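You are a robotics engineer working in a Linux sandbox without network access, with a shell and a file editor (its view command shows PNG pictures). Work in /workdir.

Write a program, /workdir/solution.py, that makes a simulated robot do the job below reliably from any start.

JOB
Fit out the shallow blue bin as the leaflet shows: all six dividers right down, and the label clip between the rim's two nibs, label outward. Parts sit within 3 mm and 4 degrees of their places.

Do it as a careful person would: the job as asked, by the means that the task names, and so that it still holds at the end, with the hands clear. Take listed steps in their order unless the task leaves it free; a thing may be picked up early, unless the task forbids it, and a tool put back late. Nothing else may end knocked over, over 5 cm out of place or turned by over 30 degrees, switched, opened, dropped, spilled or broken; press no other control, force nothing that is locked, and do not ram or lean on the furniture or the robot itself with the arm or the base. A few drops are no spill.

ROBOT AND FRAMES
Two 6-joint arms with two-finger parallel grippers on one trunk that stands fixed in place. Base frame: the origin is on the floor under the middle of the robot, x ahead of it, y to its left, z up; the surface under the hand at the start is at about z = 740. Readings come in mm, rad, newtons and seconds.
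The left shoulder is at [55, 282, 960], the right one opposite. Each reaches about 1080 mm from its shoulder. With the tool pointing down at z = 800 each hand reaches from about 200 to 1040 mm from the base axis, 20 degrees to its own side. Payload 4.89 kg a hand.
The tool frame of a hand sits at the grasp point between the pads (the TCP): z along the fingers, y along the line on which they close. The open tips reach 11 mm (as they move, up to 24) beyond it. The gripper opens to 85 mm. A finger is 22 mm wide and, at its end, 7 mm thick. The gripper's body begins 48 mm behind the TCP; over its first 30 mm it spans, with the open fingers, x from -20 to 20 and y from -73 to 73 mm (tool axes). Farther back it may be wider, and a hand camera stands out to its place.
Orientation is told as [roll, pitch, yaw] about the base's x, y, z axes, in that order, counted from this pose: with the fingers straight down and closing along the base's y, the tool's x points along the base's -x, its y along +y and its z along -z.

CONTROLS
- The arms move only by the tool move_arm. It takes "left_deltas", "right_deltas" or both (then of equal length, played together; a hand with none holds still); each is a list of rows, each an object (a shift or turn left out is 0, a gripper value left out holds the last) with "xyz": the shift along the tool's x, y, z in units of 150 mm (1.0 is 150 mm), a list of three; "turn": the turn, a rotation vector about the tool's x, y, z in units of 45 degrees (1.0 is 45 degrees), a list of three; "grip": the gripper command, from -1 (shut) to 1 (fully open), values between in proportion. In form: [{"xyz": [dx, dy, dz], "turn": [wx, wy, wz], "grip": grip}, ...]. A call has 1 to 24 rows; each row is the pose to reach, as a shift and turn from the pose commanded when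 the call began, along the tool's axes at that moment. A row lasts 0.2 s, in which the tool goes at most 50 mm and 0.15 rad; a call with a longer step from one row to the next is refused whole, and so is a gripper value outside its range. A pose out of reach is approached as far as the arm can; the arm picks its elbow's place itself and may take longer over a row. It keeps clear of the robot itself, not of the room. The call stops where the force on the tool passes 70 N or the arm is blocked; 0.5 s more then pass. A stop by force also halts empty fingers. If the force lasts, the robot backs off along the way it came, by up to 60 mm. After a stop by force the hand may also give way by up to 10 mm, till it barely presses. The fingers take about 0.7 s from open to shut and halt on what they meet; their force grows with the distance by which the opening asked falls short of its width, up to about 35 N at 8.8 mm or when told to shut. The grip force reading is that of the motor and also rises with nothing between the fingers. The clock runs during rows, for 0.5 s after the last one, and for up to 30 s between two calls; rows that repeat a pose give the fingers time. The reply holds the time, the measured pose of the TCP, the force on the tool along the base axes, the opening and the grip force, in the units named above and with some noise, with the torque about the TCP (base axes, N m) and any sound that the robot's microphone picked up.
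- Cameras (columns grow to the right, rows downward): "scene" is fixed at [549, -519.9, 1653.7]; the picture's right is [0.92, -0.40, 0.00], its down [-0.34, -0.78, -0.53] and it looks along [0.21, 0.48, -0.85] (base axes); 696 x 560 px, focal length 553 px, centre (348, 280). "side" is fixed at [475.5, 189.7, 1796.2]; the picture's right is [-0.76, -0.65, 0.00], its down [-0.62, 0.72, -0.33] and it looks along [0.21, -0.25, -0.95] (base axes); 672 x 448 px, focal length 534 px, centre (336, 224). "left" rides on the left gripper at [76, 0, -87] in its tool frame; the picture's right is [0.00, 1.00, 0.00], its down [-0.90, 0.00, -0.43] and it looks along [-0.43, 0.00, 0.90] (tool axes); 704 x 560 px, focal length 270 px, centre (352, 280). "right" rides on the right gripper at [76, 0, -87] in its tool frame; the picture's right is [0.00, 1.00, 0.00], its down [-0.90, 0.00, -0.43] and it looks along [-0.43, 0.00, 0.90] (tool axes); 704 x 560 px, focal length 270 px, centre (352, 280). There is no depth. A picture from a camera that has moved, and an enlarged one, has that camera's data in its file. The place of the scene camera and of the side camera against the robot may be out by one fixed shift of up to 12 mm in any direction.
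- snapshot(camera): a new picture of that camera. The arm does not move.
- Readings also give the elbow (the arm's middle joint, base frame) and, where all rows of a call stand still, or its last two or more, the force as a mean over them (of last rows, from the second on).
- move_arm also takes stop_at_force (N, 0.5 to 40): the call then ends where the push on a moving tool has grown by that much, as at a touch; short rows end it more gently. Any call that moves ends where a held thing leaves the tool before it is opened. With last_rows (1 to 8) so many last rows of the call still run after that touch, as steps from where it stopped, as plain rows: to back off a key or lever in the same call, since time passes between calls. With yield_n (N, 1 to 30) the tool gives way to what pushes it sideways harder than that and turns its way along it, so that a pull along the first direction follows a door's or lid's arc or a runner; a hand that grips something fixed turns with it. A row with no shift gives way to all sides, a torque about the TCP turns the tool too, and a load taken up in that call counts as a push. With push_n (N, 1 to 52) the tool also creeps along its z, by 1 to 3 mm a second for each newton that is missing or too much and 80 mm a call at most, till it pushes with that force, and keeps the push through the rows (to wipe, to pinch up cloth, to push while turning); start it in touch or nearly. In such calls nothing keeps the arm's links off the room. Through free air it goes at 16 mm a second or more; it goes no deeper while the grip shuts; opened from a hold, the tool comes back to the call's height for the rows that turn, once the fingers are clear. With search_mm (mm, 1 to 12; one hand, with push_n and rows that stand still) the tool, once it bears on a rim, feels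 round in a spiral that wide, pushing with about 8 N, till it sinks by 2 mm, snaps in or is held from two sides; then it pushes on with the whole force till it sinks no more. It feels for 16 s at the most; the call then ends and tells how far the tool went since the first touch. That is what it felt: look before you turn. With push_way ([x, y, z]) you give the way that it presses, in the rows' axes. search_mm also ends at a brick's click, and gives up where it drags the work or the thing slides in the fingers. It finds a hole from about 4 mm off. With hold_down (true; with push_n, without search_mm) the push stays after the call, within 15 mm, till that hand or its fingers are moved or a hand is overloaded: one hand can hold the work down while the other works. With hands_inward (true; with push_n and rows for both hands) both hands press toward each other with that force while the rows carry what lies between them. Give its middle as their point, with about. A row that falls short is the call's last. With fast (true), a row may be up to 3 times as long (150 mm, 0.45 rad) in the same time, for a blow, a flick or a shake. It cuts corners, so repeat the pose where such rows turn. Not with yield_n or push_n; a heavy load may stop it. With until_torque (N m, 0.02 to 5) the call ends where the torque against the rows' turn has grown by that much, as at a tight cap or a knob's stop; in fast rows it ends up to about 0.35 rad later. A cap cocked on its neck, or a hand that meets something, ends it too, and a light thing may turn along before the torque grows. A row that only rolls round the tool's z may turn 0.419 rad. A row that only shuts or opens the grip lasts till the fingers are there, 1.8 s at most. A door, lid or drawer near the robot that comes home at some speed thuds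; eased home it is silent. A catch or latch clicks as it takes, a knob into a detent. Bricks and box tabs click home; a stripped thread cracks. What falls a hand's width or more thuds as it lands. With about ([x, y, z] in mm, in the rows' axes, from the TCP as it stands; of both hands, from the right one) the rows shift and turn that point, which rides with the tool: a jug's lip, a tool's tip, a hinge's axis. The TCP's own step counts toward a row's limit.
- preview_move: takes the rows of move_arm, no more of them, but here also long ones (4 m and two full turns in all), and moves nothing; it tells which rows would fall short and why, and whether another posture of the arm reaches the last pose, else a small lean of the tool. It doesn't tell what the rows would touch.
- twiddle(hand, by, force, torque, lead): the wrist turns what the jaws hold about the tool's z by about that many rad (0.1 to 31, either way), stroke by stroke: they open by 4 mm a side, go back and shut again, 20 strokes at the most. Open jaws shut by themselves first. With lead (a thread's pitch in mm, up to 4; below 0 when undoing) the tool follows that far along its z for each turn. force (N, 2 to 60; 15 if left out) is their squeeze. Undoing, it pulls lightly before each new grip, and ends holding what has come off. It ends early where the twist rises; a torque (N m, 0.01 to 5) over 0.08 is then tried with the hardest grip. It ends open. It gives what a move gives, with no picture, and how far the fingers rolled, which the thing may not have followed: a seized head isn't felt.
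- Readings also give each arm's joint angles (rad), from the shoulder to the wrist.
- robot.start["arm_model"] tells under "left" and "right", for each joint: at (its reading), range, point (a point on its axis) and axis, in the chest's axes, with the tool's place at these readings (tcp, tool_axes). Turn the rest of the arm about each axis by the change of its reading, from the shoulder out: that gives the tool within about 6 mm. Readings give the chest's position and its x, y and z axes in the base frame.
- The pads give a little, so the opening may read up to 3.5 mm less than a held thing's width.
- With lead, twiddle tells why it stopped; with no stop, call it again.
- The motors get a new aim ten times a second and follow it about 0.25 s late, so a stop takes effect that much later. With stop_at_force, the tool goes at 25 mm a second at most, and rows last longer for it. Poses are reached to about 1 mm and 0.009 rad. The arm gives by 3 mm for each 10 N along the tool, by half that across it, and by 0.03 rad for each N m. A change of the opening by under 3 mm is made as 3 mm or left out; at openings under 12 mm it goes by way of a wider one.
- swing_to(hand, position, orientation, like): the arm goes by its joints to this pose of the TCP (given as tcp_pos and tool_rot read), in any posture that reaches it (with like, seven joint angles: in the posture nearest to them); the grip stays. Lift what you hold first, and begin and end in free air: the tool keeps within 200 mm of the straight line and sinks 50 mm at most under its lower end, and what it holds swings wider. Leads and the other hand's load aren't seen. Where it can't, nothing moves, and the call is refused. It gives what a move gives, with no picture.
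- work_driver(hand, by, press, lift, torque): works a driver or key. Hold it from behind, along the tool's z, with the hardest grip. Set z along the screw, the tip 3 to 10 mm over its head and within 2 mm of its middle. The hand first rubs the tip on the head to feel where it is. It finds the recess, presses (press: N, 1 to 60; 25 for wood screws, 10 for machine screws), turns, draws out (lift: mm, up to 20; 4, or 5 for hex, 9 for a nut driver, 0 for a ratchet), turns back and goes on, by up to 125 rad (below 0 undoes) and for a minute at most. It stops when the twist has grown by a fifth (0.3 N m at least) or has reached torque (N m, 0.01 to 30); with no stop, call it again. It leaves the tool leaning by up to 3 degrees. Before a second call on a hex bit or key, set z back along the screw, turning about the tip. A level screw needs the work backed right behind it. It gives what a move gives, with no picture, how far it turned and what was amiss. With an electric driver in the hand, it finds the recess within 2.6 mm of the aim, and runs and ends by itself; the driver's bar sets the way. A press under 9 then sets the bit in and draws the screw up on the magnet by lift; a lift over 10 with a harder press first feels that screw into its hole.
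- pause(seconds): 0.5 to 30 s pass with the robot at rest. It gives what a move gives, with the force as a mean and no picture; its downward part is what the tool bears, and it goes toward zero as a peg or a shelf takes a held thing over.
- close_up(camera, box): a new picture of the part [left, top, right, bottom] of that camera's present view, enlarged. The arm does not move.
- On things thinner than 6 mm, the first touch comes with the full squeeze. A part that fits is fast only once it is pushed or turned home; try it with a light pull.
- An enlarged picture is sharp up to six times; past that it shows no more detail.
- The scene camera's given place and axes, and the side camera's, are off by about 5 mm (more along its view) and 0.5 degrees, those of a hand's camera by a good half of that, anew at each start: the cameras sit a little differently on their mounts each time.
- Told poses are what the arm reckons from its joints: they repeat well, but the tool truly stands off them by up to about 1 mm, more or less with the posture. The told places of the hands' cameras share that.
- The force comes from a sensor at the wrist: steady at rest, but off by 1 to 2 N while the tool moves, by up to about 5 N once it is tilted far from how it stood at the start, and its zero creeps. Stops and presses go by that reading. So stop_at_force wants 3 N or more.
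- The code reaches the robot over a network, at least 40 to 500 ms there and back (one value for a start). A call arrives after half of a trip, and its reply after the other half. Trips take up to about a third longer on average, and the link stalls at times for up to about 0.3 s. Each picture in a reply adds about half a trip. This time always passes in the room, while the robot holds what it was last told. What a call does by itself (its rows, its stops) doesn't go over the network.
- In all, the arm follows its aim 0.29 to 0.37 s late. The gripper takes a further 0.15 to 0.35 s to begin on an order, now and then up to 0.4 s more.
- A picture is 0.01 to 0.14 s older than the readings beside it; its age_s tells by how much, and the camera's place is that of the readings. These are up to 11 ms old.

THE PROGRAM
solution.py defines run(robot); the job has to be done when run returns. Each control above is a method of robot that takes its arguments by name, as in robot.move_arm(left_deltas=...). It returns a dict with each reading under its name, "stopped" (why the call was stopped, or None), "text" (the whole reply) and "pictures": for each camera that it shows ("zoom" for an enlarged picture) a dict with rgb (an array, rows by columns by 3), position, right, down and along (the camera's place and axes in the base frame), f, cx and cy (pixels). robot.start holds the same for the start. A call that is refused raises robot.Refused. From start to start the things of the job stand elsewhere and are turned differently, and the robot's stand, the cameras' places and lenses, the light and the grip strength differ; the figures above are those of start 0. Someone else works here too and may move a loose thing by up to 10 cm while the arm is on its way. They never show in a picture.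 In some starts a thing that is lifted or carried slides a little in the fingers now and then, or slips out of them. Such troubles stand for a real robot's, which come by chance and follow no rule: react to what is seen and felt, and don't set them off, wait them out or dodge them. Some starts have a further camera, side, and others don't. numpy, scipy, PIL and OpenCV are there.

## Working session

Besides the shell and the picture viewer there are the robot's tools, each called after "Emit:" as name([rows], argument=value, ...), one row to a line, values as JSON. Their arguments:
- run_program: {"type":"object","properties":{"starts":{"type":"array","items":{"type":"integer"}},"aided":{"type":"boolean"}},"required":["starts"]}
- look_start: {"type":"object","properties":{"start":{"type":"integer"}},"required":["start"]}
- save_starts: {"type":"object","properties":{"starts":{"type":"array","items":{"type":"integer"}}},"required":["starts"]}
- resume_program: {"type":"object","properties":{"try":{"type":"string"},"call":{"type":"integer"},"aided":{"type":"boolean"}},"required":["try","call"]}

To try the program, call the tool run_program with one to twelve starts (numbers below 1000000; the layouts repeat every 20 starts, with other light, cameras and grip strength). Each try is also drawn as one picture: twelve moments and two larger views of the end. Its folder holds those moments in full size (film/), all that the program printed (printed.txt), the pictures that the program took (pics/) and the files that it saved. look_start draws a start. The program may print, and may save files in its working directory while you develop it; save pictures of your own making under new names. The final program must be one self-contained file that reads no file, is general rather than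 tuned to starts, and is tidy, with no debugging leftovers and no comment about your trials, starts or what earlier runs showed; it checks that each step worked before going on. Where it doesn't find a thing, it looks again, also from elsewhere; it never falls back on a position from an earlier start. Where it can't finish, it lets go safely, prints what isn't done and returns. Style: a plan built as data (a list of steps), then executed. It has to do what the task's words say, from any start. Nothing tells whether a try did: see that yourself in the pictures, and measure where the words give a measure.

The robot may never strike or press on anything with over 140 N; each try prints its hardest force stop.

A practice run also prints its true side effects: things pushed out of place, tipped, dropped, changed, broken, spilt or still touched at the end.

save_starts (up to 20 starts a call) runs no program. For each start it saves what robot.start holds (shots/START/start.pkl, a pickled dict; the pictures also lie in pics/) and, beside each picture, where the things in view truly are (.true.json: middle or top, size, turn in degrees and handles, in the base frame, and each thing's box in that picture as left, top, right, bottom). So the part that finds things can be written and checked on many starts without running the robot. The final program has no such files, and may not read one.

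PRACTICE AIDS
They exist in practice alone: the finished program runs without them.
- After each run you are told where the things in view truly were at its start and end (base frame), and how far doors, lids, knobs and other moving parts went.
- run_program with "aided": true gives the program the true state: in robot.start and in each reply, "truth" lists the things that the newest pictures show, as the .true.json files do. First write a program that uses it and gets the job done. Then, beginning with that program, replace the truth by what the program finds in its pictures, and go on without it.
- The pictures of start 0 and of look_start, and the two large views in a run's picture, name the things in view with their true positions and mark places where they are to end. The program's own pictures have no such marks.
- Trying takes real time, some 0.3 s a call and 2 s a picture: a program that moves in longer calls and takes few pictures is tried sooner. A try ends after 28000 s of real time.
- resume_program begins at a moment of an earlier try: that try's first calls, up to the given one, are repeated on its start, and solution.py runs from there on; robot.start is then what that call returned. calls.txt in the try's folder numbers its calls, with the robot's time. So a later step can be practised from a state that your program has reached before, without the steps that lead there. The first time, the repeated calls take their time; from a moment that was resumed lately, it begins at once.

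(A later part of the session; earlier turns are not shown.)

Emit:
run_program(starts=[18,8,14,9,7,5], aided=true)

```text
start 18: the program ran to its end; ended at 185 s after 93 calls; force stops 0; side effects: none; picture: runs/006_start18/film.png
truly, at the start (base frame, mm): shallow kitting bin middle [734.0, -77.0, 778.0], turned 89.0 degrees; long divider middle [674.0, 145.0, 770.0], turned -1.0 degrees; long divider middle [710.0, 192.0, 774.0], turned 0.0 degrees; short divider middle [710.0, -275.0, 774.0], turned 0.0 degrees; short divider middle [710.0, -325.0, 774.0], turned 0.0 degrees; short divider middle [710.0, -375.0, 774.0], turned 0.0 degrees; short divider middle [710.0, -425.0, 774.0], turned 0.0 degrees; label clip middle [794.0, 356.0, 756.0], turned 114.0 degrees
truly, at the end (base frame, mm): shallow kitting bin middle [735.0, -76.0, 778.0], turned 89.0 degrees; long divider middle [766.0, -77.0, 774.0], turned 89.0 degrees; long divider middle [704.0, -76.0, 774.0], turned 89.0 degrees; short divider middle [733.0, -162.0, 774.0], turned -1.0 degrees; short divider middle [735.0, -105.0, 774.0], turned -1.0 degrees; short divider middle [735.0, -48.0, 774.0], turned -1.0 degrees; short divider middle [737.0, 9.0, 774.0], turned -1.0 degrees; label clip middle [877.0, 316.0, 756.0], turned 109.0 degrees
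0, [823.0, 884.0]) [([734.0, -76.0, 778.0], 89.0, 0, [740.0, 817.0])]
   in right t 147.9 [736.   10.  805.8] F [ 0.  -0.6  1.5] T [0.13 0.07 0.03] op 2.7 30.9 ["stopped in row 19 (right hand): the force on the tool changed by as much as was asked; the commanded pose now lies on the row's line, as far along as the tool got"]
([737.0, 9.0, 774.0], -1.0, 0, [744.0, 804.0]) [([734.0, -76.0, 778.0], 89.0, 0, [740.0, 817.0])]
   push right t 150.6 [736.1  10.  805.7] F [-2.7 -2.3 16. ] T [ 0.02  0.43 -0.03] op 2.7 30.8 []
([737.0, 9.0, 774.0], -1.0, 0, [744.0, 804.0]) [([734.0, -76.0, 778.0], 89.0, 0, [740.0, 817.0])]
   open right t 152.6 [736.   10.  805.8] F [ 0.7 -0.6  0.5] T [0.1  0.09 0.03] op 20.0 0.0 []
([737.0, 9.0, 774.0], -1.0, 0, [744.0, 804.0]) [([734.0, -76.0, 778.0], 89.0, 0, [740.0, 817.0])]
clip 0 [([794.0, 356.0, 756.0], 114.0, 0, [740.0, 773.0])] 206.71690583229065
([794.0, 356.0, 756.0], 114.0, 0, [740.0, 773.0])
   down left t 162.8 [793.7 355.8 774.8] F [-0.4  0.   0.5] T [ 0.   -0.04  0.  ] op 40.0 0.0 []
   shut left t 164.8 [793.6 355.7 774.9] F [-0.4  0.3  0.7] T [-0.02 -0.04  0.  ] op 0.0 28.8 []
([877.0, 316.0, 756.0], 109.0, 0, [740.0, 773.0])
   up left t 166.5 [794.1 356.7 910. ] F [-0.3  0.1 -0.2] T [-0.01 -0.04 -0.02] op 0.0 29.2 []
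([877.0, 316.0, 756.0], 109.0, 0, [740.0, 773.0])
   over left t 169.6 [828.8 -57.7 911.6] F [-0.5  0.8  0.2] T [-0.11 -0.05  0.  ] op 0.0 28.8 []
([877.0, 316.0, 756.0], 109.0, 0, [740.0, 773.0]) [([734.0, -76.0, 778.0], 89.0, 0, [740.0, 817.0])]
   over left t 171.4 [829.1 -76.7 859.8] F [-0.7  0.5  0.4] T [-0.07 -0.08  0.  ] op 0.0 28.8 []
([877.0, 316.0, 756.0], 109.0, 0, [740.0, 773.0]) [([734.0, -76.0, 778.0], 89.0, 0, [740.0, 817.0])]
   in left t 174.0 [829.9 -78.1 835.6] F [-0.3  0.1  0.7] T [-0.02 -0.03  0.  ] op 0.0 29.0 ["stopped in row 8 (left hand): the force on the tool changed by as much as was asked; the commanded pose now lies on the row's line, as far along as the tool got"]
([877.0, 316.0, 756.0], 109.0, 0, [740.0, 773.0]) [([735.0, -76.0, 778.0], 89.0, 0, [740.0, 817.0])]
   push left t 176.6 [830.  -78.2 835.5] F [-4.2  1.5 27. ] T [ 0.17 -0.01  0.  ] op 0.0 25.8 []
([877.0, 316.0, 756.0], 109.0, 0, [740.0, 773.0]) [([735.0, -76.0, 778.0], 89.0, 0, [740.0, 817.0])]
   open left t 179.6 [830.4 -78.3 835.7] F [-0.7  0.2  0.2] T [-0.02 -0.08 -0.02] op 34.0 0.0 []
([877.0, 316.0, 756.0], 109.0, 0, [740.0, 773.0]) [([735.0, -76.0, 778.0], 89.0, 0, [740.0, 817.0])]
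240.86174941062927

start 8: the program ran to its end; ended at 167 s after 93 calls; force stops 0; side effects: none; picture: runs/006_start8/film.png
truly, at the start (base frame, mm): shallow kitting bin middle [642.0, -40.0, 778.0], turned -27.0 degrees; long divider middle [674.0, 270.0, 770.0], turned 0.0 degrees; long divider middle [739.0, 170.0, 770.0], turned 10.0 degrees; short divider middle [660.0, -275.0, 774.0], turned 0.0 degrees; short divider middle [660.0, -325.0, 774.0], turned 0.0 degrees; short divider middle [660.0, -375.0, 774.0], turned 0.0 degrees; short divider middle [660.0, -425.0, 774.0], turned 0.0 degrees; label clip middle [525.0, 181.0, 756.0], turned -18.0 degrees; leaflet middle [958.0, -160.0, 873.0], turned -93.0 degrees
truly, at the end (base frame, mm): shallow kitting bin middle [643.0, -40.0, 778.0], turned -27.0 degrees; long divider middle [629.0, -68.0, 774.0], turned -27.0 degrees; long divider middle [657.0, -13.0, 774.0], turned -27.0 degrees; short divider middle [567.0, -1.0, 774.0], turned 63.0 degrees; short divider middle [618.0, -27.0, 774.0], turned 63.0 degrees; short divider middle [668.0, -53.0, 774.0], turned 63.0 degrees; short divider middle [718.0, -79.0, 774.0], turned 63.0 degrees; label clip middle [599.0, -125.0, 799.0], turned -27.0 degrees
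 [([642.0, -40.0, 778.0], -27.0, 0, [740.0, 817.0])]
   in right t 134.2 [718.2 -78.8 806.5] F [ 0.2 -0.2  0.9] T [ 0.01  0.13 -0.03] op 2.8 26.6 ["stopped in row 19 (right hand): the force on the tool changed by as much as was asked; the commanded pose now lies on the row's line, as far along as the tool got"]
([718.0, -79.0, 774.0], 63.0, 0, [744.0, 804.0]) [([642.0, -40.0, 778.0], -27.0, 0, [740.0, 817.0])]
   push right t 136.7 [718.2 -78.7 806.4] F [-1.4 -1.  16.1] T [-0.06  0.19 -0.04] op 2.8 26.7 []
([718.0, -79.0, 774.0], 63.0, 0, [744.0, 804.0]) [([642.0, -40.0, 778.0], -27.0, 0, [740.0, 817.0])]
   open right t 138.8 [718.2 -78.7 806.5] F [ 0.4 -0.2  0.1] T [0.01 0.11 0.02] op 20.0 0.0 []
([718.0, -79.0, 774.0], 63.0, 0, [744.0, 804.0]) [([642.0, -40.0, 778.0], -27.0, 0, [740.0, 817.0])]
clip 0 [([525.0, 181.0, 756.0], -18.0, 0, [740.0, 773.0])] 192.42331910133362
([525.0, 181.0, 756.0], -18.0, 0, [740.0, 773.0])
   down left t 147.1 [524.7 180.7 775.9] F [0.1 0.3 0.6] T [-0.04  0.01  0.01] op 40.0 0.0 []
   shut left t 148.9 [524.7 180.7 776. ] F [0.2 0.  0.8] T [-0.01  0.02  0.01] op 17.2 31.6 []
([525.0, 181.0, 757.0], -18.0, 0, [740.0, 773.0])
   up left t 150.2 [525.3 181.9 910. ] F [ 0.6  0.4 -0.6] T [-0.05  0.09  0.  ] op 17.2 31.8 []
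([525.0, 182.0, 890.0], -18.0, 0, [874.0, 907.0])
   over left t 152.9 [ 597.4 -126.3  910.8] F [0.1 0.2 0.2] T [-0.03  0.03  0.  ] op 17.2 31.8 []
([597.0, -126.0, 892.0], -28.0, 0, [875.0, 908.0]) [([642.0, -40.0, 778.0], -27.0, 0, [740.0, 817.0])]
   over left t 154.3 [ 598.1 -125.9  859.6] F [0.2 0.  0.5] T [0.02 0.03 0.  ] op 17.2 32.1 []
([598.0, -126.0, 841.0], -27.0, 0, [824.0, 857.0]) [([642.0, -40.0, 778.0], -27.0, 0, [740.0, 817.0])]
   in left t 157.3 [ 598.7 -125.2  818.1] F [0.2 0.2 1.8] T [-0.04 -0.02  0.  ] op 17.2 32.1 ["stopped in row 11 (left hand): the force on the tool changed by as much as was asked; the commanded pose now lies on the row's line, as far along as the tool got"]
([598.0, -125.0, 799.0], -27.0, 0, [782.0, 816.0]) [([642.0, -40.0, 778.0], -27.0, 0, [740.0, 817.0])]
   push left t 159.8 [ 599.3 -125.8  817.9] F [-4.4  2.5 28.8] T [0.1  0.24 0.01] op 17.2 31.9 []
([599.0, -126.0, 799.0], -27.0, 0, [782.0, 815.0]) [([643.0, -40.0, 778.0], -27.0, 0, [740.0, 817.0])]
   open left t 162.5 [ 599.3 -125.8  818.1] F [0.3 0.  0.3] T [0.02 0.04 0.01] op 34.0 0.0 []
([599.0, -125.0, 799.0], -27.0, 0, [782.0, 815.0]) [([643.0, -40.0, 778.0], -27.0, 0, [740.0, 817.0])]
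223.88493537902832

start 14: the program ran to its end; ended at 175 s after 93 calls; force stops 0; side effects: none; picture: runs/006_start14/film.png
truly, at the start (base frame, mm): shallow kitting bin middle [713.0, -23.0, 778.0], turned 106.0 degrees; long divider middle [766.0, 248.0, 774.0], turned 0.0 degrees; long divider middle [747.0, 170.0, 770.0], turned 1.0 degrees; short divider middle [760.0, -275.0, 774.0], turned 0.0 degrees; short divider middle [760.0, -325.0, 774.0], turned 0.0 degrees; short divider middle [760.0, -375.0, 774.0], turned 0.0 degrees; short divider middle [760.0, -425.0, 774.0], turned 0.0 degrees; label clip middle [672.0, 316.0, 756.0], turned 84.0 degrees
truly, at the end (base frame, mm): shallow kitting bin middle [714.0, -24.0, 778.0], turned 106.0 degrees; long divider middle [744.0, -15.0, 774.0], turned -74.0 degrees; long divider middle [684.0, -33.0, 774.0], turned -74.0 degrees; short divider middle [738.0, -106.0, 774.0], turned 16.0 degrees; short divider middle [722.0, -51.0, 774.0], turned 16.0 degrees; short divider middle [706.0, 3.0, 774.0], turned 16.0 degrees; short divider middle [690.0, 58.0, 774.0], turned 16.0 degrees; label clip middle [807.0, 1.0, 799.0], turned 106.0 degrees
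3.0], 16.0, 0, [823.0, 883.0]) [([713.0, -24.0, 778.0], 106.0, 0, [740.0, 817.0])]
   in right t 139.5 [689.4  57.8 806.4] F [-0.1 -0.3  2.2] T [0.03 0.11 0.01] op 2.7 21.2 ["stopped in row 19 (right hand): the force on the tool changed by as much as was asked; the commanded pose now lies on the row's line, as far along as the tool got"]
([689.0, 58.0, 774.0], 16.0, 0, [744.0, 804.0]) [([713.0, -24.0, 778.0], 106.0, 0, [740.0, 817.0])]
   push right t 142.0 [689.6  57.7 806.3] F [-2.6 -0.3 15.3] T [-0.03  0.16  0.01] op 2.7 20.8 []
([689.0, 58.0, 774.0], 16.0, 0, [744.0, 804.0]) [([713.0, -24.0, 778.0], 106.0, 0, [740.0, 817.0])]
   open right t 144.1 [689.6  57.7 806.4] F [ 0.2 -0.1  0.7] T [0.03 0.02 0.01] op 20.0 0.0 []
([689.0, 58.0, 774.0], 16.0, 0, [744.0, 804.0]) [([713.0, -24.0, 778.0], 106.0, 0, [740.0, 817.0])]
clip 0 [([672.0, 316.0, 756.0], 84.0, 0, [740.0, 773.0])] 198.3913016319275
([672.0, 316.0, 756.0], 84.0, 0, [740.0, 773.0])
   down left t 154.1 [672.2 315.7 775.1] F [-0.3 -0.2  0.5] T [ 0.03 -0.01  0.  ] op 40.0 0.1 []
   shut left t 155.9 [672.2 315.7 775. ] F [ 0.  -0.4  0.8] T [0.06 0.02 0.01] op 17.3 26.2 []
([672.0, 316.0, 757.0], 84.0, 0, [740.0, 773.0])
   up left t 157.4 [671.6 315.7 909.4] F [ 0.4 -0.5 -0.3] T [ 0.07  0.06 -0.01] op 17.3 25.2 []
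([672.0, 316.0, 891.0], 84.0, 0, [874.0, 907.0])
   over left t 160.1 [803.8   1.6 909.9] F [0.4 0.1 0.1] T [-0.02  0.08 -0.02] op 17.3 25.7 []
([804.0, 1.0, 891.0], 106.0, 0, [875.0, 908.0]) [([713.0, -24.0, 778.0], 106.0, 0, [740.0, 817.0])]
   over left t 161.6 [805.3   2.4 860.1] F [ 0.5 -0.4  0.5] T [0.06 0.1  0.  ] op 17.3 26.0 []
([805.0, 2.0, 841.0], 106.0, 0, [825.0, 858.0]) [([713.0, -24.0, 778.0], 106.0, 0, [740.0, 817.0])]
   in left t 164.8 [805.6   2.4 817.7] F [ 0.4 -0.4  1.6] T [0.03 0.12 0.01] op 17.3 25.6 ["stopped in row 12 (left hand): the force on the tool changed by as much as was asked; the commanded pose now lies on the row's line, as far along as the tool got"]
([806.0, 2.0, 799.0], 106.0, 0, [782.0, 815.0]) [([713.0, -24.0, 778.0], 106.0, 0, [740.0, 817.0])]
   push left t 167.3 [806.4   1.6 815.2] F [-4.2  0.  25.7] T [0.06 0.07 0.02] op 17.3 25.6 []
([807.0, 2.0, 799.0], 106.0, 0, [782.0, 815.0]) [([714.0, -24.0, 778.0], 106.0, 0, [740.0, 817.0])]
   open left t 169.8 [807.2   1.6 815.4] F [ 0.1 -0.2  0. ] T [ 0.02  0.03 -0.01] op 34.3 0.0 []
([807.0, 1.0, 799.0], 106.0, 0, [782.0, 815.0]) [([714.0, -24.0, 778.0], 106.0, 0, [740.0, 817.0])]
231.1880338191986

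start 9: the program ran to its end; ended at 171 s after 93 calls; force stops 0; side effects: none; picture: runs/006_start9/film.png
truly, at the start (base frame, mm): shallow kitting bin middle [708.0, 66.0, 778.0], turned -18.0 degrees; long divider middle [710.0, 348.0, 774.0], turned 0.0 degrees; long divider middle [712.0, 246.0, 770.0], turned 1.0 degrees; short divider middle [710.0, -175.0, 774.0], turned 0.0 degrees; short divider middle [710.0, -225.0, 774.0], turned 0.0 degrees; short divider middle [710.0, -275.0, 774.0], turned 0.0 degrees; short divider middle [710.0, -325.0, 774.0], turned 0.0 degrees; label clip middle [551.0, 296.0, 756.0], turned 99.0 degrees
truly, at the end (base frame, mm): shallow kitting bin middle [708.0, 66.0, 778.0], turned -18.0 degrees; long divider middle [699.0, 36.0, 774.0], turned -18.0 degrees; long divider middle [718.0, 95.0, 774.0], turned -18.0 degrees; short divider middle [627.0, 92.0, 774.0], turned 72.0 degrees; short divider middle [681.0, 75.0, 774.0], turned 72.0 degrees; short divider middle [736.0, 57.0, 774.0], turned 72.0 degrees; short divider middle [789.0, 39.0, 774.0], turned 72.0 degrees; label clip middle [680.0, -25.0, 799.0], turned -18.0 degrees; leaflet middle [1013.0, 98.0, 873.0], turned -87.0 degrees
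], 72.0, 0, [822.0, 882.0]) [([708.0, 66.0, 778.0], -18.0, 0, [740.0, 817.0])]
   in right t 138.1 [788.2  39.3 806.7] F [ 1.2  0.3 -0.4] T [-0.05  0.06  0.02] op 2.9 24.1 ["stopped in row 18 (right hand): the force on the tool changed by as much as was asked; the commanded pose now lies on the row's line, as far along as the tool got"]
([788.0, 39.0, 774.0], 72.0, 0, [744.0, 804.0]) [([708.0, 66.0, 778.0], -18.0, 0, [740.0, 817.0])]
   push right t 140.6 [788.6  39.4 806.6] F [-0.4  0.  13.6] T [-0.14  0.18  0.02] op 2.9 23.8 []
([789.0, 39.0, 774.0], 72.0, 0, [744.0, 804.0]) [([708.0, 66.0, 778.0], -18.0, 0, [740.0, 817.0])]
   open right t 142.7 [788.4  39.4 806.7] F [ 0.3  0.5 -0.3] T [-0.08  0.05  0.01] op 20.2 0.0 []
([788.0, 39.0, 774.0], 72.0, 0, [744.0, 804.0]) [([708.0, 66.0, 778.0], -18.0, 0, [740.0, 817.0])]
clip 0 [([551.0, 296.0, 756.0], 99.0, 0, [740.0, 773.0])] 200.67766880989075
([551.0, 296.0, 756.0], 99.0, 0, [740.0, 773.0])
   down left t 152.8 [551.3 296.2 775.1] F [ 0.2 -0.1  0.4] T [0.01 0.03 0.02] op 40.0 0.1 []
   shut left t 154.7 [551.3 296.2 775.1] F [ 0.3 -0.1  0.2] T [0.01 0.04 0.02] op 17.3 28.8 []
([551.0, 296.0, 757.0], 99.0, 0, [740.0, 773.0])
   up left t 156.0 [550.5 296.1 909.3] F [ 0.4 -0.3 -0.7] T [0.06 0.07 0.01] op 17.3 28.8 []
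([551.0, 296.0, 891.0], 99.0, 0, [874.0, 907.0])
   over left t 160.0 [679.1 -25.  910.6] F [-0.3 -0.1 -0.7] T [ 0.   -0.01  0.02] op 17.3 28.7 []
([679.0, -25.0, 892.0], -18.0, 0, [876.0, 909.0]) [([708.0, 66.0, 778.0], -18.0, 0, [740.0, 817.0])]
   over left t 161.5 [678.4 -25.5 860.8] F [0.2 0.2 0.3] T [-0.02  0.04  0.01] op 17.3 29.1 []
([678.0, -25.0, 842.0], -18.0, 0, [826.0, 859.0]) [([708.0, 66.0, 778.0], -18.0, 0, [740.0, 817.0])]
   in left t 164.6 [679.2 -25.3 817.7] F [ 0.3 -0.3  1.2] T [0.04 0.05 0.02] op 17.3 28.6 ["stopped in row 12 (left hand): the force on the tool changed by as much as was asked; the commanded pose now lies on the row's line, as far along as the tool got"]
([679.0, -25.0, 799.0], -18.0, 0, [782.0, 816.0]) [([708.0, 66.0, 778.0], -18.0, 0, [740.0, 817.0])]
   push left t 167.1 [679.5 -25.7 817.5] F [-2.7  2.3 27.7] T [0.05 0.21 0.02] op 17.3 29.4 []
([679.0, -25.0, 799.0], -18.0, 0, [782.0, 815.0]) [([708.0, 66.0, 778.0], -18.0, 0, [740.0, 817.0])]
   open left t 169.2 [680.  -25.5 816.6] F [-0.1 -0.1  0.2] T [0.01 0.   0.01] op 34.6 0.1 []
([680.0, -25.0, 799.0], -18.0, 0, [782.0, 815.0]) [([708.0, 66.0, 778.0], -18.0, 0, [740.0, 817.0])]
233.21285247802734

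start 7: the program ran to its end; ended at 185 s after 93 calls; force stops 0; side effects: none; picture: runs/006_start7/film.png
truly, at the start (base frame, mm): shallow kitting bin middle [702.0, 75.0, 778.0], turned 12.0 degrees; long divider middle [788.0, 378.0, 770.0], turned -5.0 degrees; long divider middle [742.0, 234.0, 770.0], turned 2.0 degrees; short divider middle [710.0, -175.0, 774.0], turned 0.0 degrees; short divider middle [710.0, -225.0, 774.0], turned 0.0 degrees; short divider middle [710.0, -275.0, 774.0], turned 0.0 degrees; short divider middle [710.0, -325.0, 774.0], turned 0.0 degrees; label clip middle [598.0, 463.0, 756.0], turned -21.0 degrees; leaflet middle [1013.0, 102.0, 873.0], turned -89.0 degrees
truly, at the end (base frame, mm): shallow kitting bin middle [702.0, 75.0, 778.0], turned 12.0 degrees; long divider middle [791.0, 391.0, 752.0], turned -9.0 degrees; long divider middle [696.0, 105.0, 774.0], turned 12.0 degrees; short divider middle [619.0, 57.0, 774.0], turned -78.0 degrees; short divider middle [711.0, -134.0, 752.0], turned 0.0 degrees; short divider middle [710.0, -275.0, 774.0], turned 0.0 degrees; short divider middle [786.0, 93.0, 774.0], turned -78.0 degrees; label clip middle [724.0, -19.0, 799.0], turned 12.0 degrees
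3.0], -78.0, 0, [823.0, 883.0]) [([702.0, 75.0, 778.0], 12.0, 0, [740.0, 817.0])]
   in right t 147.1 [785.7  92.7 806.4] F [-0.3  0.3  0.8] T [-0.05 -0.03  0.01] op 2.8 36.8 ["stopped in row 19 (right hand): the force on the tool changed by as much as was asked; the commanded pose now lies on the row's line, as far along as the tool got"]
([785.0, 93.0, 774.0], -78.0, 0, [744.0, 804.0]) [([702.0, 75.0, 778.0], 12.0, 0, [740.0, 817.0])]
   push right t 149.7 [786.   92.7 806.4] F [-1.2 -0.2 14.9] T [0.18 0.03 0.  ] op 2.8 36.7 []
([785.0, 93.0, 774.0], -78.0, 0, [744.0, 804.0]) [([702.0, 75.0, 778.0], 12.0, 0, [740.0, 817.0])]
   open right t 151.9 [785.9  92.6 806.5] F [ 0.  -0.4 -0.2] T [ 0.07 -0.01  0.  ] op 19.9 0.1 []
([785.0, 93.0, 774.0], -78.0, 0, [744.0, 804.0]) [([702.0, 75.0, 778.0], 12.0, 0, [740.0, 817.0])]
clip 0 [([598.0, 463.0, 756.0], -21.0, 0, [740.0, 773.0])] 188.68231987953186
([598.0, 463.0, 756.0], -21.0, 0, [740.0, 773.0])
   down left t 162.2 [598.4 463.4 775. ] F [-0.3  0.2 -0.3] T [-0.04 -0.01 -0.01] op 39.9 0.0 []
   shut left t 164.2 [598.5 463.5 774.9] F [-0.3 -0.2  0. ] T [ 0.01 -0.01 -0.01] op 17.1 41.9 []
([598.0, 463.0, 757.0], -21.0, 0, [740.0, 773.0])
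   up left t 165.8 [598.  463.1 910.6] F [ 0.  -0.1 -0.9] T [ 0.02 -0.02 -0.05] op 17.1 41.9 []
([598.0, 463.0, 892.0], -21.0, 0, [876.0, 909.0])
   over left t 169.4 [721.  -19.4 908.1] F [ 0.5  0.2 -0.6] T [-0.02  0.08 -0.02] op 17.1 41.8 []
([721.0, -19.0, 889.0], 12.0, 0, [873.0, 906.0]) [([702.0, 75.0, 778.0], 12.0, 0, [740.0, 817.0])]
   over left t 171.1 [722.1 -19.  859.8] F [ 0.2 -0.3 -0.8] T [0.05 0.03 0.  ] op 17.1 41.8 []
([722.0, -19.0, 841.0], 12.0, 0, [825.0, 858.0]) [([702.0, 75.0, 778.0], 12.0, 0, [740.0, 817.0])]
   in left t 174.2 [722.  -18.9 817.5] F [0.6 0.9 0.5] T [-0.13  0.05 -0.03] op 17.1 41.8 ["stopped in row 11 (left hand): the force on the tool changed by as much as was asked; the commanded pose now lies on the row's line, as far along as the tool got"]
([722.0, -19.0, 799.0], 12.0, 0, [782.0, 816.0]) [([702.0, 75.0, 778.0], 12.0, 0, [740.0, 817.0])]
   push left t 176.8 [722.8 -19.3 817.2] F [-3.5  4.5 28.2] T [-0.08  0.34 -0.03] op 17.1 42.2 []
([723.0, -19.0, 799.0], 12.0, 0, [782.0, 815.0]) [([702.0, 75.0, 778.0], 12.0, 0, [740.0, 817.0])]
   open left t 179.6 [723.4 -19.4 817.3] F [ 0.  -0.2 -0.3] T [0. 0. 0.] op 33.9 0.1 []
([724.0, -19.0, 799.0], 12.0, 0, [782.0, 815.0]) [([702.0, 75.0, 778.0], 12.0, 0, [740.0, 817.0])]
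219.99103593826294

start 5: the program ran to its end; ended at 184 s after 93 calls; force stops 0; side effects: none; picture: runs/006_start5/film.png
truly, at the start (base frame, mm): shallow kitting bin middle [750.0, 25.0, 778.0], turned -81.0 degrees; long divider middle [803.0, 333.0, 770.0], turned 3.0 degrees; long divider middle [810.0, 242.0, 774.0], turned 0.0 degrees; short divider middle [810.0, -225.0, 774.0], turned 0.0 degrees; short divider middle [810.0, -275.0, 774.0], turned 0.0 degrees; short divider middle [810.0, -325.0, 774.0], turned 0.0 degrees; short divider middle [810.0, -375.0, 774.0], turned 0.0 degrees; label clip middle [779.0, 424.0, 756.0], turned -5.0 degrees
truly, at the end (base frame, mm): shallow kitting bin middle [751.0, 25.0, 778.0], turned -81.0 degrees; long divider middle [721.0, 20.0, 774.0], turned -81.0 degrees; long divider middle [804.0, 210.0, 755.0], turned 1.0 degrees; short divider middle [738.0, 109.0, 774.0], turned 9.0 degrees; short divider middle [747.0, 53.0, 774.0], turned 9.0 degrees; short divider middle [756.0, -3.0, 774.0], turned 9.0 degrees; short divider middle [765.0, -59.0, 774.0], turned 9.0 degrees; label clip middle [657.0, 10.0, 799.0], turned -81.0 degrees
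64.0, -59.0, 854.0], 9.0, 1, [822.0, 885.0]) [([751.0, 25.0, 778.0], -81.0, 0, [740.0, 817.0])]
   in right t 147.9 [764.9 -59.3 805.3] F [-0.2  0.1  0.9] T [0.01 0.02 0.02] op 2.9 39.1 ["stopped in row 18 (right hand): the force on the tool changed by as much as was asked; the commanded pose now lies on the row's line, as far along as the tool got"]
([765.0, -59.0, 774.0], 9.0, 0, [744.0, 804.0]) [([751.0, 25.0, 778.0], -81.0, 0, [740.0, 817.0])]
   push right t 150.6 [764.9 -59.5 805.2] F [-2.5  0.7 15.2] T [-0.01  0.2  -0.02] op 2.9 39.5 []
([765.0, -59.0, 774.0], 9.0, 0, [744.0, 804.0]) [([751.0, 25.0, 778.0], -81.0, 0, [740.0, 817.0])]
   open right t 152.8 [764.9 -59.4 805.3] F [ 0.1  0.  -0.1] T [0.01 0.03 0.02] op 20.0 0.2 []
([765.0, -59.0, 774.0], 9.0, 0, [744.0, 804.0]) [([751.0, 25.0, 778.0], -81.0, 0, [740.0, 817.0])]
clip 0 [([779.0, 424.0, 756.0], -5.0, 0, [740.0, 773.0])] 193.98203134536743
([779.0, 424.0, 756.0], -5.0, 0, [740.0, 773.0])
   down left t 162.2 [779.8 424.3 774.8] F [0.6 0.  0.1] T [0.01 0.08 0.02] op 40.0 0.1 []
   shut left t 164.2 [779.8 424.3 774.9] F [0.6 0.  0.3] T [0.01 0.06 0.02] op 17.3 44.9 []
([779.0, 424.0, 757.0], -4.0, 0, [740.0, 773.0])
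   up left t 165.8 [778.7 423.5 910.2] F [ 0.6  0.6 -0.2] T [-0.07  0.1  -0.01] op 17.3 44.8 []
([778.0, 424.0, 892.0], -5.0, 0, [875.0, 908.0])
   over left t 169.0 [654.3  10.6 909.6] F [0.6 0.8 0. ] T [-0.1   0.09  0.  ] op 17.3 45.2 []
([654.0, 11.0, 891.0], -81.0, 0, [874.0, 908.0]) [([751.0, 25.0, 778.0], -81.0, 0, [740.0, 817.0])]
   over left t 170.6 [656.9  10.  860.1] F [0.5 0.2 0.2] T [-0.02  0.07  0.03] op 17.3 44.8 []
([657.0, 11.0, 841.0], -81.0, 0, [825.0, 858.0]) [([751.0, 25.0, 778.0], -81.0, 0, [740.0, 817.0])]
   in left t 173.7 [656.1   9.8 817.4] F [0.7 0.1 0.8] T [ 0.01  0.07 -0.01] op 17.3 45.0 ["stopped in row 12 (left hand): the force on the tool changed by as much as was asked; the commanded pose now lies on the row's line, as far along as the tool got"]
([656.0, 10.0, 799.0], -81.0, 0, [782.0, 816.0]) [([751.0, 25.0, 778.0], -81.0, 0, [740.0, 817.0])]
   push left t 176.3 [656.9   9.3 817.4] F [-3.   2.7 28.5] T [0.12 0.15 0.01] op 17.3 44.6 []
([657.0, 10.0, 799.0], -81.0, 1, [782.0, 815.0]) [([751.0, 25.0, 778.0], -81.0, 0, [740.0, 817.0])]
   open left t 178.9 [656.8   9.3 817.6] F [0.6 0.3 0. ] T [-0.03  0.07  0.  ] op 33.9 0.1 []
([657.0, 10.0, 799.0], -81.0, 0, [782.0, 815.0]) [([751.0, 25.0, 778.0], -81.0, 0, [740.0, 817.0])]
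225.47379207611084
```

```bash
cd /workdir; cat runs/*_start18/printed.txt | cut -c1-260
```

```text
long 0 [([674.0, 145.0, 770.0], -1.0, 0, [740.0, 800.0]), ([710.0, 192.0, 774.0], 0.0, 0, [744.0, 804.0])] 1.0798285007476807
([674.0, 145.0, 770.0], -1.0, 0, [740.0, 800.0])
   down left t 5.8 [673.3 144.5 801.7] F [-0.4  0.   0.6] T [-0.01 -0.05  0.01] op 23.5 0.1 []
   shut left t 7.9 [673.3 144.5 801.8] F [-0.5 -0.1  0.7] T [ 0.02 -0.09  0.01] op 2.7 31.0 []
([674.0, 145.0, 770.0], -1.0, 0, [740.0, 800.0])
   up left t 9.3 [674.3 145.6 909.7] F [ 0.1 -0.1 -0.8] T [ 0.02  0.01 -0.02] op 2.7 30.2 []
([675.0, 146.0, 878.0], -1.0, 0, [848.0, 908.0])
   over left t 12.9 [764.1 -78.3 910. ] F [-0.7  0.6  0. ] T [-0.08 -0.08 -0.01] op 2.7 30.7 []
([764.0, -76.0, 878.0], 89.0, 0, [848.0, 909.0]) [([734.0, -77.0, 778.0], 89.0, 0, [740.0, 817.0])]
   over left t 14.4 [764.7 -77.3 885. ] F [-0.4  0.  -0.3] T [ 0.   -0.07 -0.01] op 2.7 30.7 []
([765.0, -75.0, 853.0], 89.0, 0, [822.0, 884.0]) [([734.0, -77.0, 778.0], 89.0, 0, [740.0, 817.0])]
   in left t 19.3 [765.1 -78.7 805.6] F [-0.8  0.3  2.2] T [-0.06 -0.04 -0.01] op 2.7 31.1 ["stopped in row 19 (left hand): the force on the tool changed by as much as was asked; the commanded pose now lies on the row's line, as far along as the tool got"]
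([765.0, -77.0, 774.0], 89.0, 0, [744.0, 804.0]) [([734.0, -76.0, 778.0], 89.0, 0, [740.0, 817.0])]
   push left t 21.9 [765.1 -78.8 805.5] F [-1.3  0.5 14.7] T [-0.02 -0.02 -0.01] op 2.7 30.8 []
([765.0, -77.0, 774.0], 89.0, 0, [744.0, 804.0]) [([734.0, -76.0, 778.0], 89.0, 0, [740.0, 817.0])]
   open left t 24.2 [765.  -78.7 805.6] F [-0.5  0.1  0.5] T [-0.03 -0.07  0.  ] op 20.0 0.0 []
([765.0, -77.0, 774.0], 89.0, 0, [744.0, 804.0]) [([734.0, -76.0, 778.0], 89.0, 0, [740.0, 817.0])]
long 1 [([765.0, -77.0, 774.0], 89.0, 0, [744.0, 804.0]), ([710.0, 192.0, 774.0], 0.0, 0, [744.0, 804.0])] 33.417747497558594
([710.0, 192.0, 774.0], 0.0, 0, [744.0, 804.0])
   down left t 32.9 [709.9 191.8 805.9] F [-0.3  0.2  0.4] T [-0.02 -0.04 -0.01] op 24.0 0.0 []
   shut left t 34.9 [709.9 191.6 805.8] F [-0.3 -0.8  0.1] T [-0.07 -0.04  0.03] op 2.7 30.8 []
([710.0, 192.0, 774.0], 0.0, 0, [744.0, 804.0])
   up left t 36.4 [710.4 192.3 909.9] F [-0.2 -0.1 -1. ] T [ 0.01 -0.02 -0.01] op 2.7 30.5 []
([710.0, 193.0, 878.0], 0.0, 0, [848.0, 908.0])
   over left t 40.0 [703.3 -75.9 909.7] F [-0.5  0.2 -0.5] T [-0.03 -0.04 -0.01] op 2.7 30.8 []
([703.0, -74.0, 878.0], 89.0, 0, [847.0, 909.0]) [([734.0, -76.0, 778.0], 89.0, 0, [740.0, 817.0])]
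   over left t 41.4 [702.6 -75.6 884.9] F [-0.3  0.  -0.1] T [ 0.01 -0.04  0.01] op 2.7 31.0 []
([702.0, -74.0, 853.0], 89.0, 1, [822.0, 885.0]) [([734.0, -76.0, 778.0], 89.0, 0, [740.0, 817.0])]
   in left t 46.1 [703.6 -76.2 805.6] F [-0.5  0.9  2.1] T [-0.03 -0.05 -0.02] op 2.7 30.6 ["stopped in row 18 (left hand): the force on the tool changed by as much as was asked; the commanded pose now lies on the row's line, as far along as the tool got"]
([703.0, -75.0, 774.0], 89.0, 0, [744.0, 804.0]) [([734.0, -75.0, 778.0], 89.0, 0, [740.0, 817.0])]
   push left t 48.7 [703.7 -76.2 805.5] F [-4.2  0.4 13.7] T [0.02 0.06 0.  ] op 2.7 30.7 []
([704.0, -75.0, 774.0], 89.0, 0, [744.0, 804.0]) [([734.0, -75.0, 778.0], 89.0, 0, [740.0, 817.0])]
   open left t 51.0 [703.7 -76.2 805.6] F [-0.3  0.7  0.6] T [-0.09 -0.06  0.  ] op 20.0 0.0 []
([703.0, -75.0, 774.0], 89.0, 0, [744.0, 804.0]) [([734.0, -75.0, 778.0], 89.0, 0, [740.0, 817.0])]
short 0 [([710.0, -275.0, 774.0], 0.0, 0, [744.0, 804.0]), ([710.0, -325.0, 774.0], 0.0, 0, [744.0, 804.0]), ([710.0, -375.0, 774.0], 0.0, 0, [744.0, 804.0]), ([710.0, -425.0, 774.0], 0.0, 0, [744.0, 804.0])] 72.61341691017151
([710.0, -275.0, 774.0], 0.0, 0, [744.0, 804.0])
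   down right t 60.9 [ 710.6 -274.7  805.9] F [0.1 0.2 1. ] T [0.   0.02 0.02] op 24.3 0.0 []
   shut right t 62.9 [ 710.6 -274.6  806. ] F [0.3 0.6 1.1] T [0.05 0.02 0.03] op 2.7 30.7 []
([710.0, -275.0, 774.0], 0.0, 0, [744.0, 804.0])
   up right t 64.3 [ 710.1 -275.5  909.9] F [ 0.2 -0.1 -0.6] T [0.03 0.02 0.  ] op 2.7 30.6 []
([709.0, -276.0, 878.0], 0.0, 0, [848.0, 908.0])
   over right t 66.1 [ 732.4 -159.8  909.7] F [ 0.1 -0.8 -0.3] T [0.12 0.01 0.01] op 2.7 30.6 []
([732.0, -161.0, 878.0], -1.0, 0, [847.0, 908.0]) [([734.0, -75.0, 778.0], 89.0, 0, [740.0, 817.0])]
   over right t 67.5 [ 732.6 -160.2  885.3] F [ 0.4 -0.1  0.5] T [0.02 0.07 0.01] op 2.7 30.8 []
([732.0, -161.0, 853.0], -1.0, 0, [823.0, 884.0]) [([734.0, -75.0, 778.0], 89.0, 0, [740.0, 817.0])]
   in right t 72.4 [ 732.9 -159.8  806. ] F [ 0.2 -0.2  0.8] T [ 0.07 -0.01  0.02] op 2.7 30.6 ["stopped in row 19 (right hand): the force on the tool changed by as much as was asked; the commanded pose now lies on the row's line, as far along as the tool got"
([732.0, -161.0, 774.0], -1.0, 0, [744.0, 804.0]) [([734.0, -75.0, 778.0], 89.0, 0, [740.0, 817.0])]
   push right t 75.0 [ 733.  -159.9  805.9] F [-1.9  0.5 14.7] T [0.07 0.12 0.03] op 2.7 30.2 []
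([732.0, -161.0, 774.0], -1.0, 0, [744.0, 804.0]) [([734.0, -75.0, 778.0], 89.0, 0, [740.0, 817.0])]
   open right t 77.3 [ 733.  -159.9  805.9] F [-0.1 -0.1  0.2] T [ 0.03 -0.01  0.01] op 20.0 0.1 []
([732.0, -161.0, 774.0], -1.0, 0, [744.0, 804.0]) [([734.0, -75.0, 778.0], 89.0, 0, [740.0, 817.0])]
short 1 [([732.0, -161.0, 774.0], -1.0, 0, [744.0, 804.0]), ([710.0, -325.0, 774.0], 0.0, 0, [744.0, 804.0]), ([710.0, -375.0, 774.0], 0.0, 0, [744.0, 804.0]), ([710.0, -425.0, 774.0], 0.0, 0, [744.0, 804.0])] 106.7009871006012
([710.0, -325.0, 774.0], 0.0, 0, [744.0, 804.0])
   down right t 84.4 [ 710.  -325.8  805.5] F [ 0.6 -0.5  0.3] T [0.07 0.08 0.02] op 24.0 0.1 []
   shut right t 86.5 [ 709.7 -324.8  805.6] F [0.4 2.9 0.2] T [ 0.12  0.05 -0.02] op 2.7 30.7 []
([710.0, -325.0, 774.0], 0.0, 0, [744.0, 804.0])
   up right t 88.0 [ 709.6 -325.5  910.1] F [ 0.4 -0.5 -0.8] T [ 0.08  0.04 -0.02] op 2.7 30.7 []
([710.0, -326.0, 879.0], 0.0, 0, [848.0, 909.0])
   over right t 90.2 [ 733.3 -102.4  910.2] F [ 0.1 -0.5 -0.3] T [0.07 0.   0.02] op 2.7 30.6 []
([734.0, -103.0, 879.0], -1.0, 0, [848.0, 909.0]) [([734.0, -75.0, 778.0], 89.0, 0, [740.0, 817.0])]
   over right t 91.7 [ 733.9 -104.3  885. ] F [ 0.2 -0.4 -0.1] T [0.06 0.03 0.01] op 2.7 30.5 []
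([734.0, -105.0, 854.0], -1.0, 0, [823.0, 884.0]) [([734.0, -75.0, 778.0], 89.0, 0, [740.0, 817.0])]
   in right t 96.6 [ 733.8 -103.   805.5] F [0.6 0.1 1.1] T [0.07 0.   0.04] op 2.7 30.7 ["stopped in row 19 (right hand): the force on the tool changed by as much as was asked; the commanded pose now lies on the row's line, as far along as the tool got"]
([734.0, -104.0, 774.0], -1.0, 0, [744.0, 804.0]) [([734.0, -75.0, 778.0], 89.0, 0, [740.0, 817.0])]
   push right t 99.2 [ 733.8 -102.9  805.4] F [-1.5 -1.2 14.8] T [0.01 0.51 0.02] op 2.7 30.5 []
([735.0, -104.0, 774.0], -1.0, 0, [744.0, 804.0]) [([734.0, -75.0, 778.0], 89.0, 0, [740.0, 817.0])]
   open right t 101.8 [ 733.8 -102.9  805.4] F [ 0.2 -0.5  0.4] T [0.07 0.05 0.01] op 20.0 0.1 []
([735.0, -104.0, 774.0], -1.0, 0, [744.0, 804.0]) [([734.0, -75.0, 778.0], 89.0, 0, [740.0, 817.0])]
short 2 [([733.0, -161.0, 774.0], -1.0, 0, [744.0, 804.0]), ([735.0, -104.0, 774.0], -1.0, 0, [744.0, 804.0]), ([710.0, -375.0, 774.0], 0.0, 0, [744.0, 804.0]), ([710.0, -425.0, 774.0], 0.0, 0, [744.0, 804.0])] 139.1757688522339
([710.0, -375.0, 774.0], 0.0, 0, [744.0, 804.0])
   down right t 109.6 [ 710.5 -375.4  806.5] F [ 0.4 -0.5  0.1] T [0.08 0.05 0.02] op 24.0 0.0 []
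   shut right t 111.6 [ 710.5 -375.   806.5] F [ 0.7  2.  -0.1] T [0.16 0.09 0.03] op 2.7 30.5 []
([710.0, -375.0, 774.0], 0.0, 1, [744.0, 804.0])
   up right t 113.0 [ 710.  -375.3  909.7] F [ 0.2 -0.5 -0.9] T [0.08 0.03 0.  ] op 2.7 30.6 []
([709.0, -376.0, 877.0], 0.0, 0, [847.0, 908.0])
   over right t 115.8 [734.8 -46.1 909.5] F [ 0.4 -1.  -0.3] T [0.16 0.07 0.  ] op 2.7 31.0 []
([735.0, -47.0, 877.0], -1.0, 1, [846.0, 908.0]) [([734.0, -75.0, 778.0], 89.0, 0, [740.0, 817.0])]
   over right t 117.3 [734.7 -46.8 884.8] F [ 0.3 -0.7 -0.1] T [0.11 0.01 0.01] op 2.7 30.6 []
([734.0, -47.0, 852.0], -1.0, 0, [822.0, 883.0]) [([734.0, -75.0, 778.0], 89.0, 0, [740.0, 817.0])]
   in right t 121.9 [734.7 -46.9 806.6] F [ 0.2 -0.1  1.5] T [0.14 0.01 0.06] op 2.7 30.5 ["stopped in row 18 (right hand): the force on the tool changed by as much as was asked; the commanded pose now lies on the row's line, as far along as the tool got"]
([734.0, -48.0, 774.0], -1.0, 0, [744.0, 804.0]) [([734.0, -76.0, 778.0], 89.0, 0, [740.0, 817.0])]
   push right t 124.5 [734.9 -46.9 806.6] F [-1.4 -0.1 14.1] T [0.08 0.18 0.04] op 2.7 30.3 []
([735.0, -48.0, 774.0], -1.0, 0, [744.0, 804.0]) [([734.0, -76.0, 778.0], 89.0, 0, [740.0, 817.0])]
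   open right t 126.8 [735.  -46.9 806.6] F [ 0.3 -0.1  0.2] T [0.04 0.04 0.02] op 20.0 0.0 []
([735.0, -48.0, 774.0], -1.0, 0, [744.0, 804.0]) [([734.0, -76.0, 778.0], 89.0, 0, [740.0, 817.0])]
short 3 [([733.0, -161.0, 774.0], -1.0, 0, [744.0, 804.0]), ([734.0, -104.0, 774.0], -1.0, 0, [744.0, 804.0]), ([735.0, -48.0, 774.0], -1.0, 0, [744.0, 804.0]), ([710.0, -425.0, 774.0], 0.0, 0, [744.0, 804.0])] 170.56409668922424
([710.0, -425.0, 774.0], 0.0, 0, [744.0, 804.0])
   down right t 134.9 [ 709.4 -424.7  806. ] F [ 0.4 -0.4  0. ] T [0.06 0.05 0.  ] op 24.0 0.0 []
   shut right t 137.0 [ 709.4 -424.6  806. ] F [ 0.7 -0.1  0. ] T [0.1  0.09 0.02] op 2.7 30.4 []
([710.0, -425.0, 774.0], 0.0, 0, [744.0, 804.0])
   up right t 138.4 [ 710.2 -425.3  910.3] F [ 0.5 -0.5 -0.8] T [0.08 0.09 0.  ] op 2.7 30.3 []
([711.0, -426.0, 878.0], 0.0, 0, [848.0, 908.0])
   over right t 141.6 [734.5   9.5 908.9] F [ 0.5 -0.6 -0.5] T [0.09 0.07 0.01] op 2.7 30.8 []
([735.0, 9.0, 877.0], -1.0, 0, [847.0, 907.0]) [([734.0, -76.0, 778.0], 89.0, 0, [740.0, 817.0])]
   over right t 143.0 [735.7   8.7 885.3] F [ 0.8 -0.4 -0.1] T [0.07 0.13 0.02] op 2.7 29.9 []
([737.0, 8.0, 853.0], -1.0, 0, [823.0, 884.0]) [([734.0, -76.0, 778.0], 89.0, 0, [740.0, 817.0])]
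   in right t 147.9 [736.   10.  805.8] F [ 0.  -0.6  1.5] T [0.13 0.07 0.03] op 2.7 30.9 ["stopped in row 19 (right hand): the force on the tool changed by as much as was asked; the commanded pose now lies on the row's line, as far along as the tool got"]
([737.0, 9.0, 774.0], -1.0, 0, [744.0, 804.0]) [([734.0, -76.0, 778.0], 89.0, 0, [740.0, 817.0])]
   push right t 150.6 [736.1  10.  805.7] F [-2.7 -2.3 16. ] T [ 0.02  0.43 -0.03] op 2.7 30.8 []
([737.0, 9.0, 774.0], -1.0, 0, [744.0, 804.0]) [([734.0, -76.0, 778.0], 89.0, 0, [740.0, 817.0])]
   open right t 152.6 [736.   10.  805.8] F [ 0.7 -0.6  0.5] T [0.1  0.09 0.03] op 20.0 0.0 []
([737.0, 9.0, 774.0], -1.0, 0, [744.0, 804.0]) [([734.0, -76.0, 778.0], 89.0, 0, [740.0, 817.0])]
clip 0 [([794.0, 356.0, 756.0], 114.0, 0, [740.0, 773.0])] 206.71690583229065
([794.0, 356.0, 756.0], 114.0, 0, [740.0, 773.0])
   down left t 162.8 [793.7 355.8 774.8] F [-0.4  0.   0.5] T [ 0.   -0.04  0.  ] op 40.0 0.0 []
   shut left t 164.8 [793.6 355.7 774.9] F [-0.4  0.3  0.7] T [-0.02 -0.04  0.  ] op 0.0 28.8 []
([877.0, 316.0, 756.0], 109.0, 0, [740.0, 773.0])
   up left t 166.5 [794.1 356.7 910. ] F [-0.3  0.1 -0.2] T [-0.01 -0.04 -0.02] op 0.0 29.2 []
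([877.0, 316.0, 756.0], 109.0, 0, [740.0, 773.0])
   over left t 169.6 [828.8 -57.7 911.6] F [-0.5  0.8  0.2] T [-0.11 -0.05  0.  ] op 0.0 28.8 []
([877.0, 316.0, 756.0], 109.0, 0, [740.0, 773.0]) [([734.0, -76.0, 778.0], 89.0, 0, [740.0, 817.0])]
   over left t 171.4 [829.1 -76.7 859.8] F [-0.7  0.5  0.4] T [-0.07 -0.08  0.  ] op 0.0 28.8 []
([877.0, 316.0, 756.0], 109.0, 0, [740.0, 773.0]) [([734.0, -76.0, 778.0], 89.0, 0, [740.0, 817.0])]
   in left t 174.0 [829.9 -78.1 835.6] F [-0.3  0.1  0.7] T [-0.02 -0.03  0.  ] op 0.0 29.0 ["stopped in row 8 (left hand): the force on the tool changed by as much as was asked; the commanded pose now lies on the row's line, as far along as the tool got"]
([877.0, 316.0, 756.0], 109.0, 0, [740.0, 773.0]) [([735.0, -76.0, 778.0], 89.0, 0, [740.0, 817.0])]
   push left t 176.6 [830.  -78.2 835.5] F [-4.2  1.5 27. ] T [ 0.17 -0.01  0.  ] op 0.0 25.8 []
([877.0, 316.0, 756.0], 109.0, 0, [740.0, 773.0]) [([735.0, -76.0, 778.0], 89.0, 0, [740.0, 817.0])]
   open left t 179.6 [830.4 -78.3 835.7] F [-0.7  0.2  0.2] T [-0.02 -0.08 -0.02] op 34.0 0.0 []
([877.0, 316.0, 756.0], 109.0, 0, [740.0, 773.0]) [([735.0, -76.0, 778.0], 89.0, 0, [740.0, 817.0])]
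240.86174941062927
```

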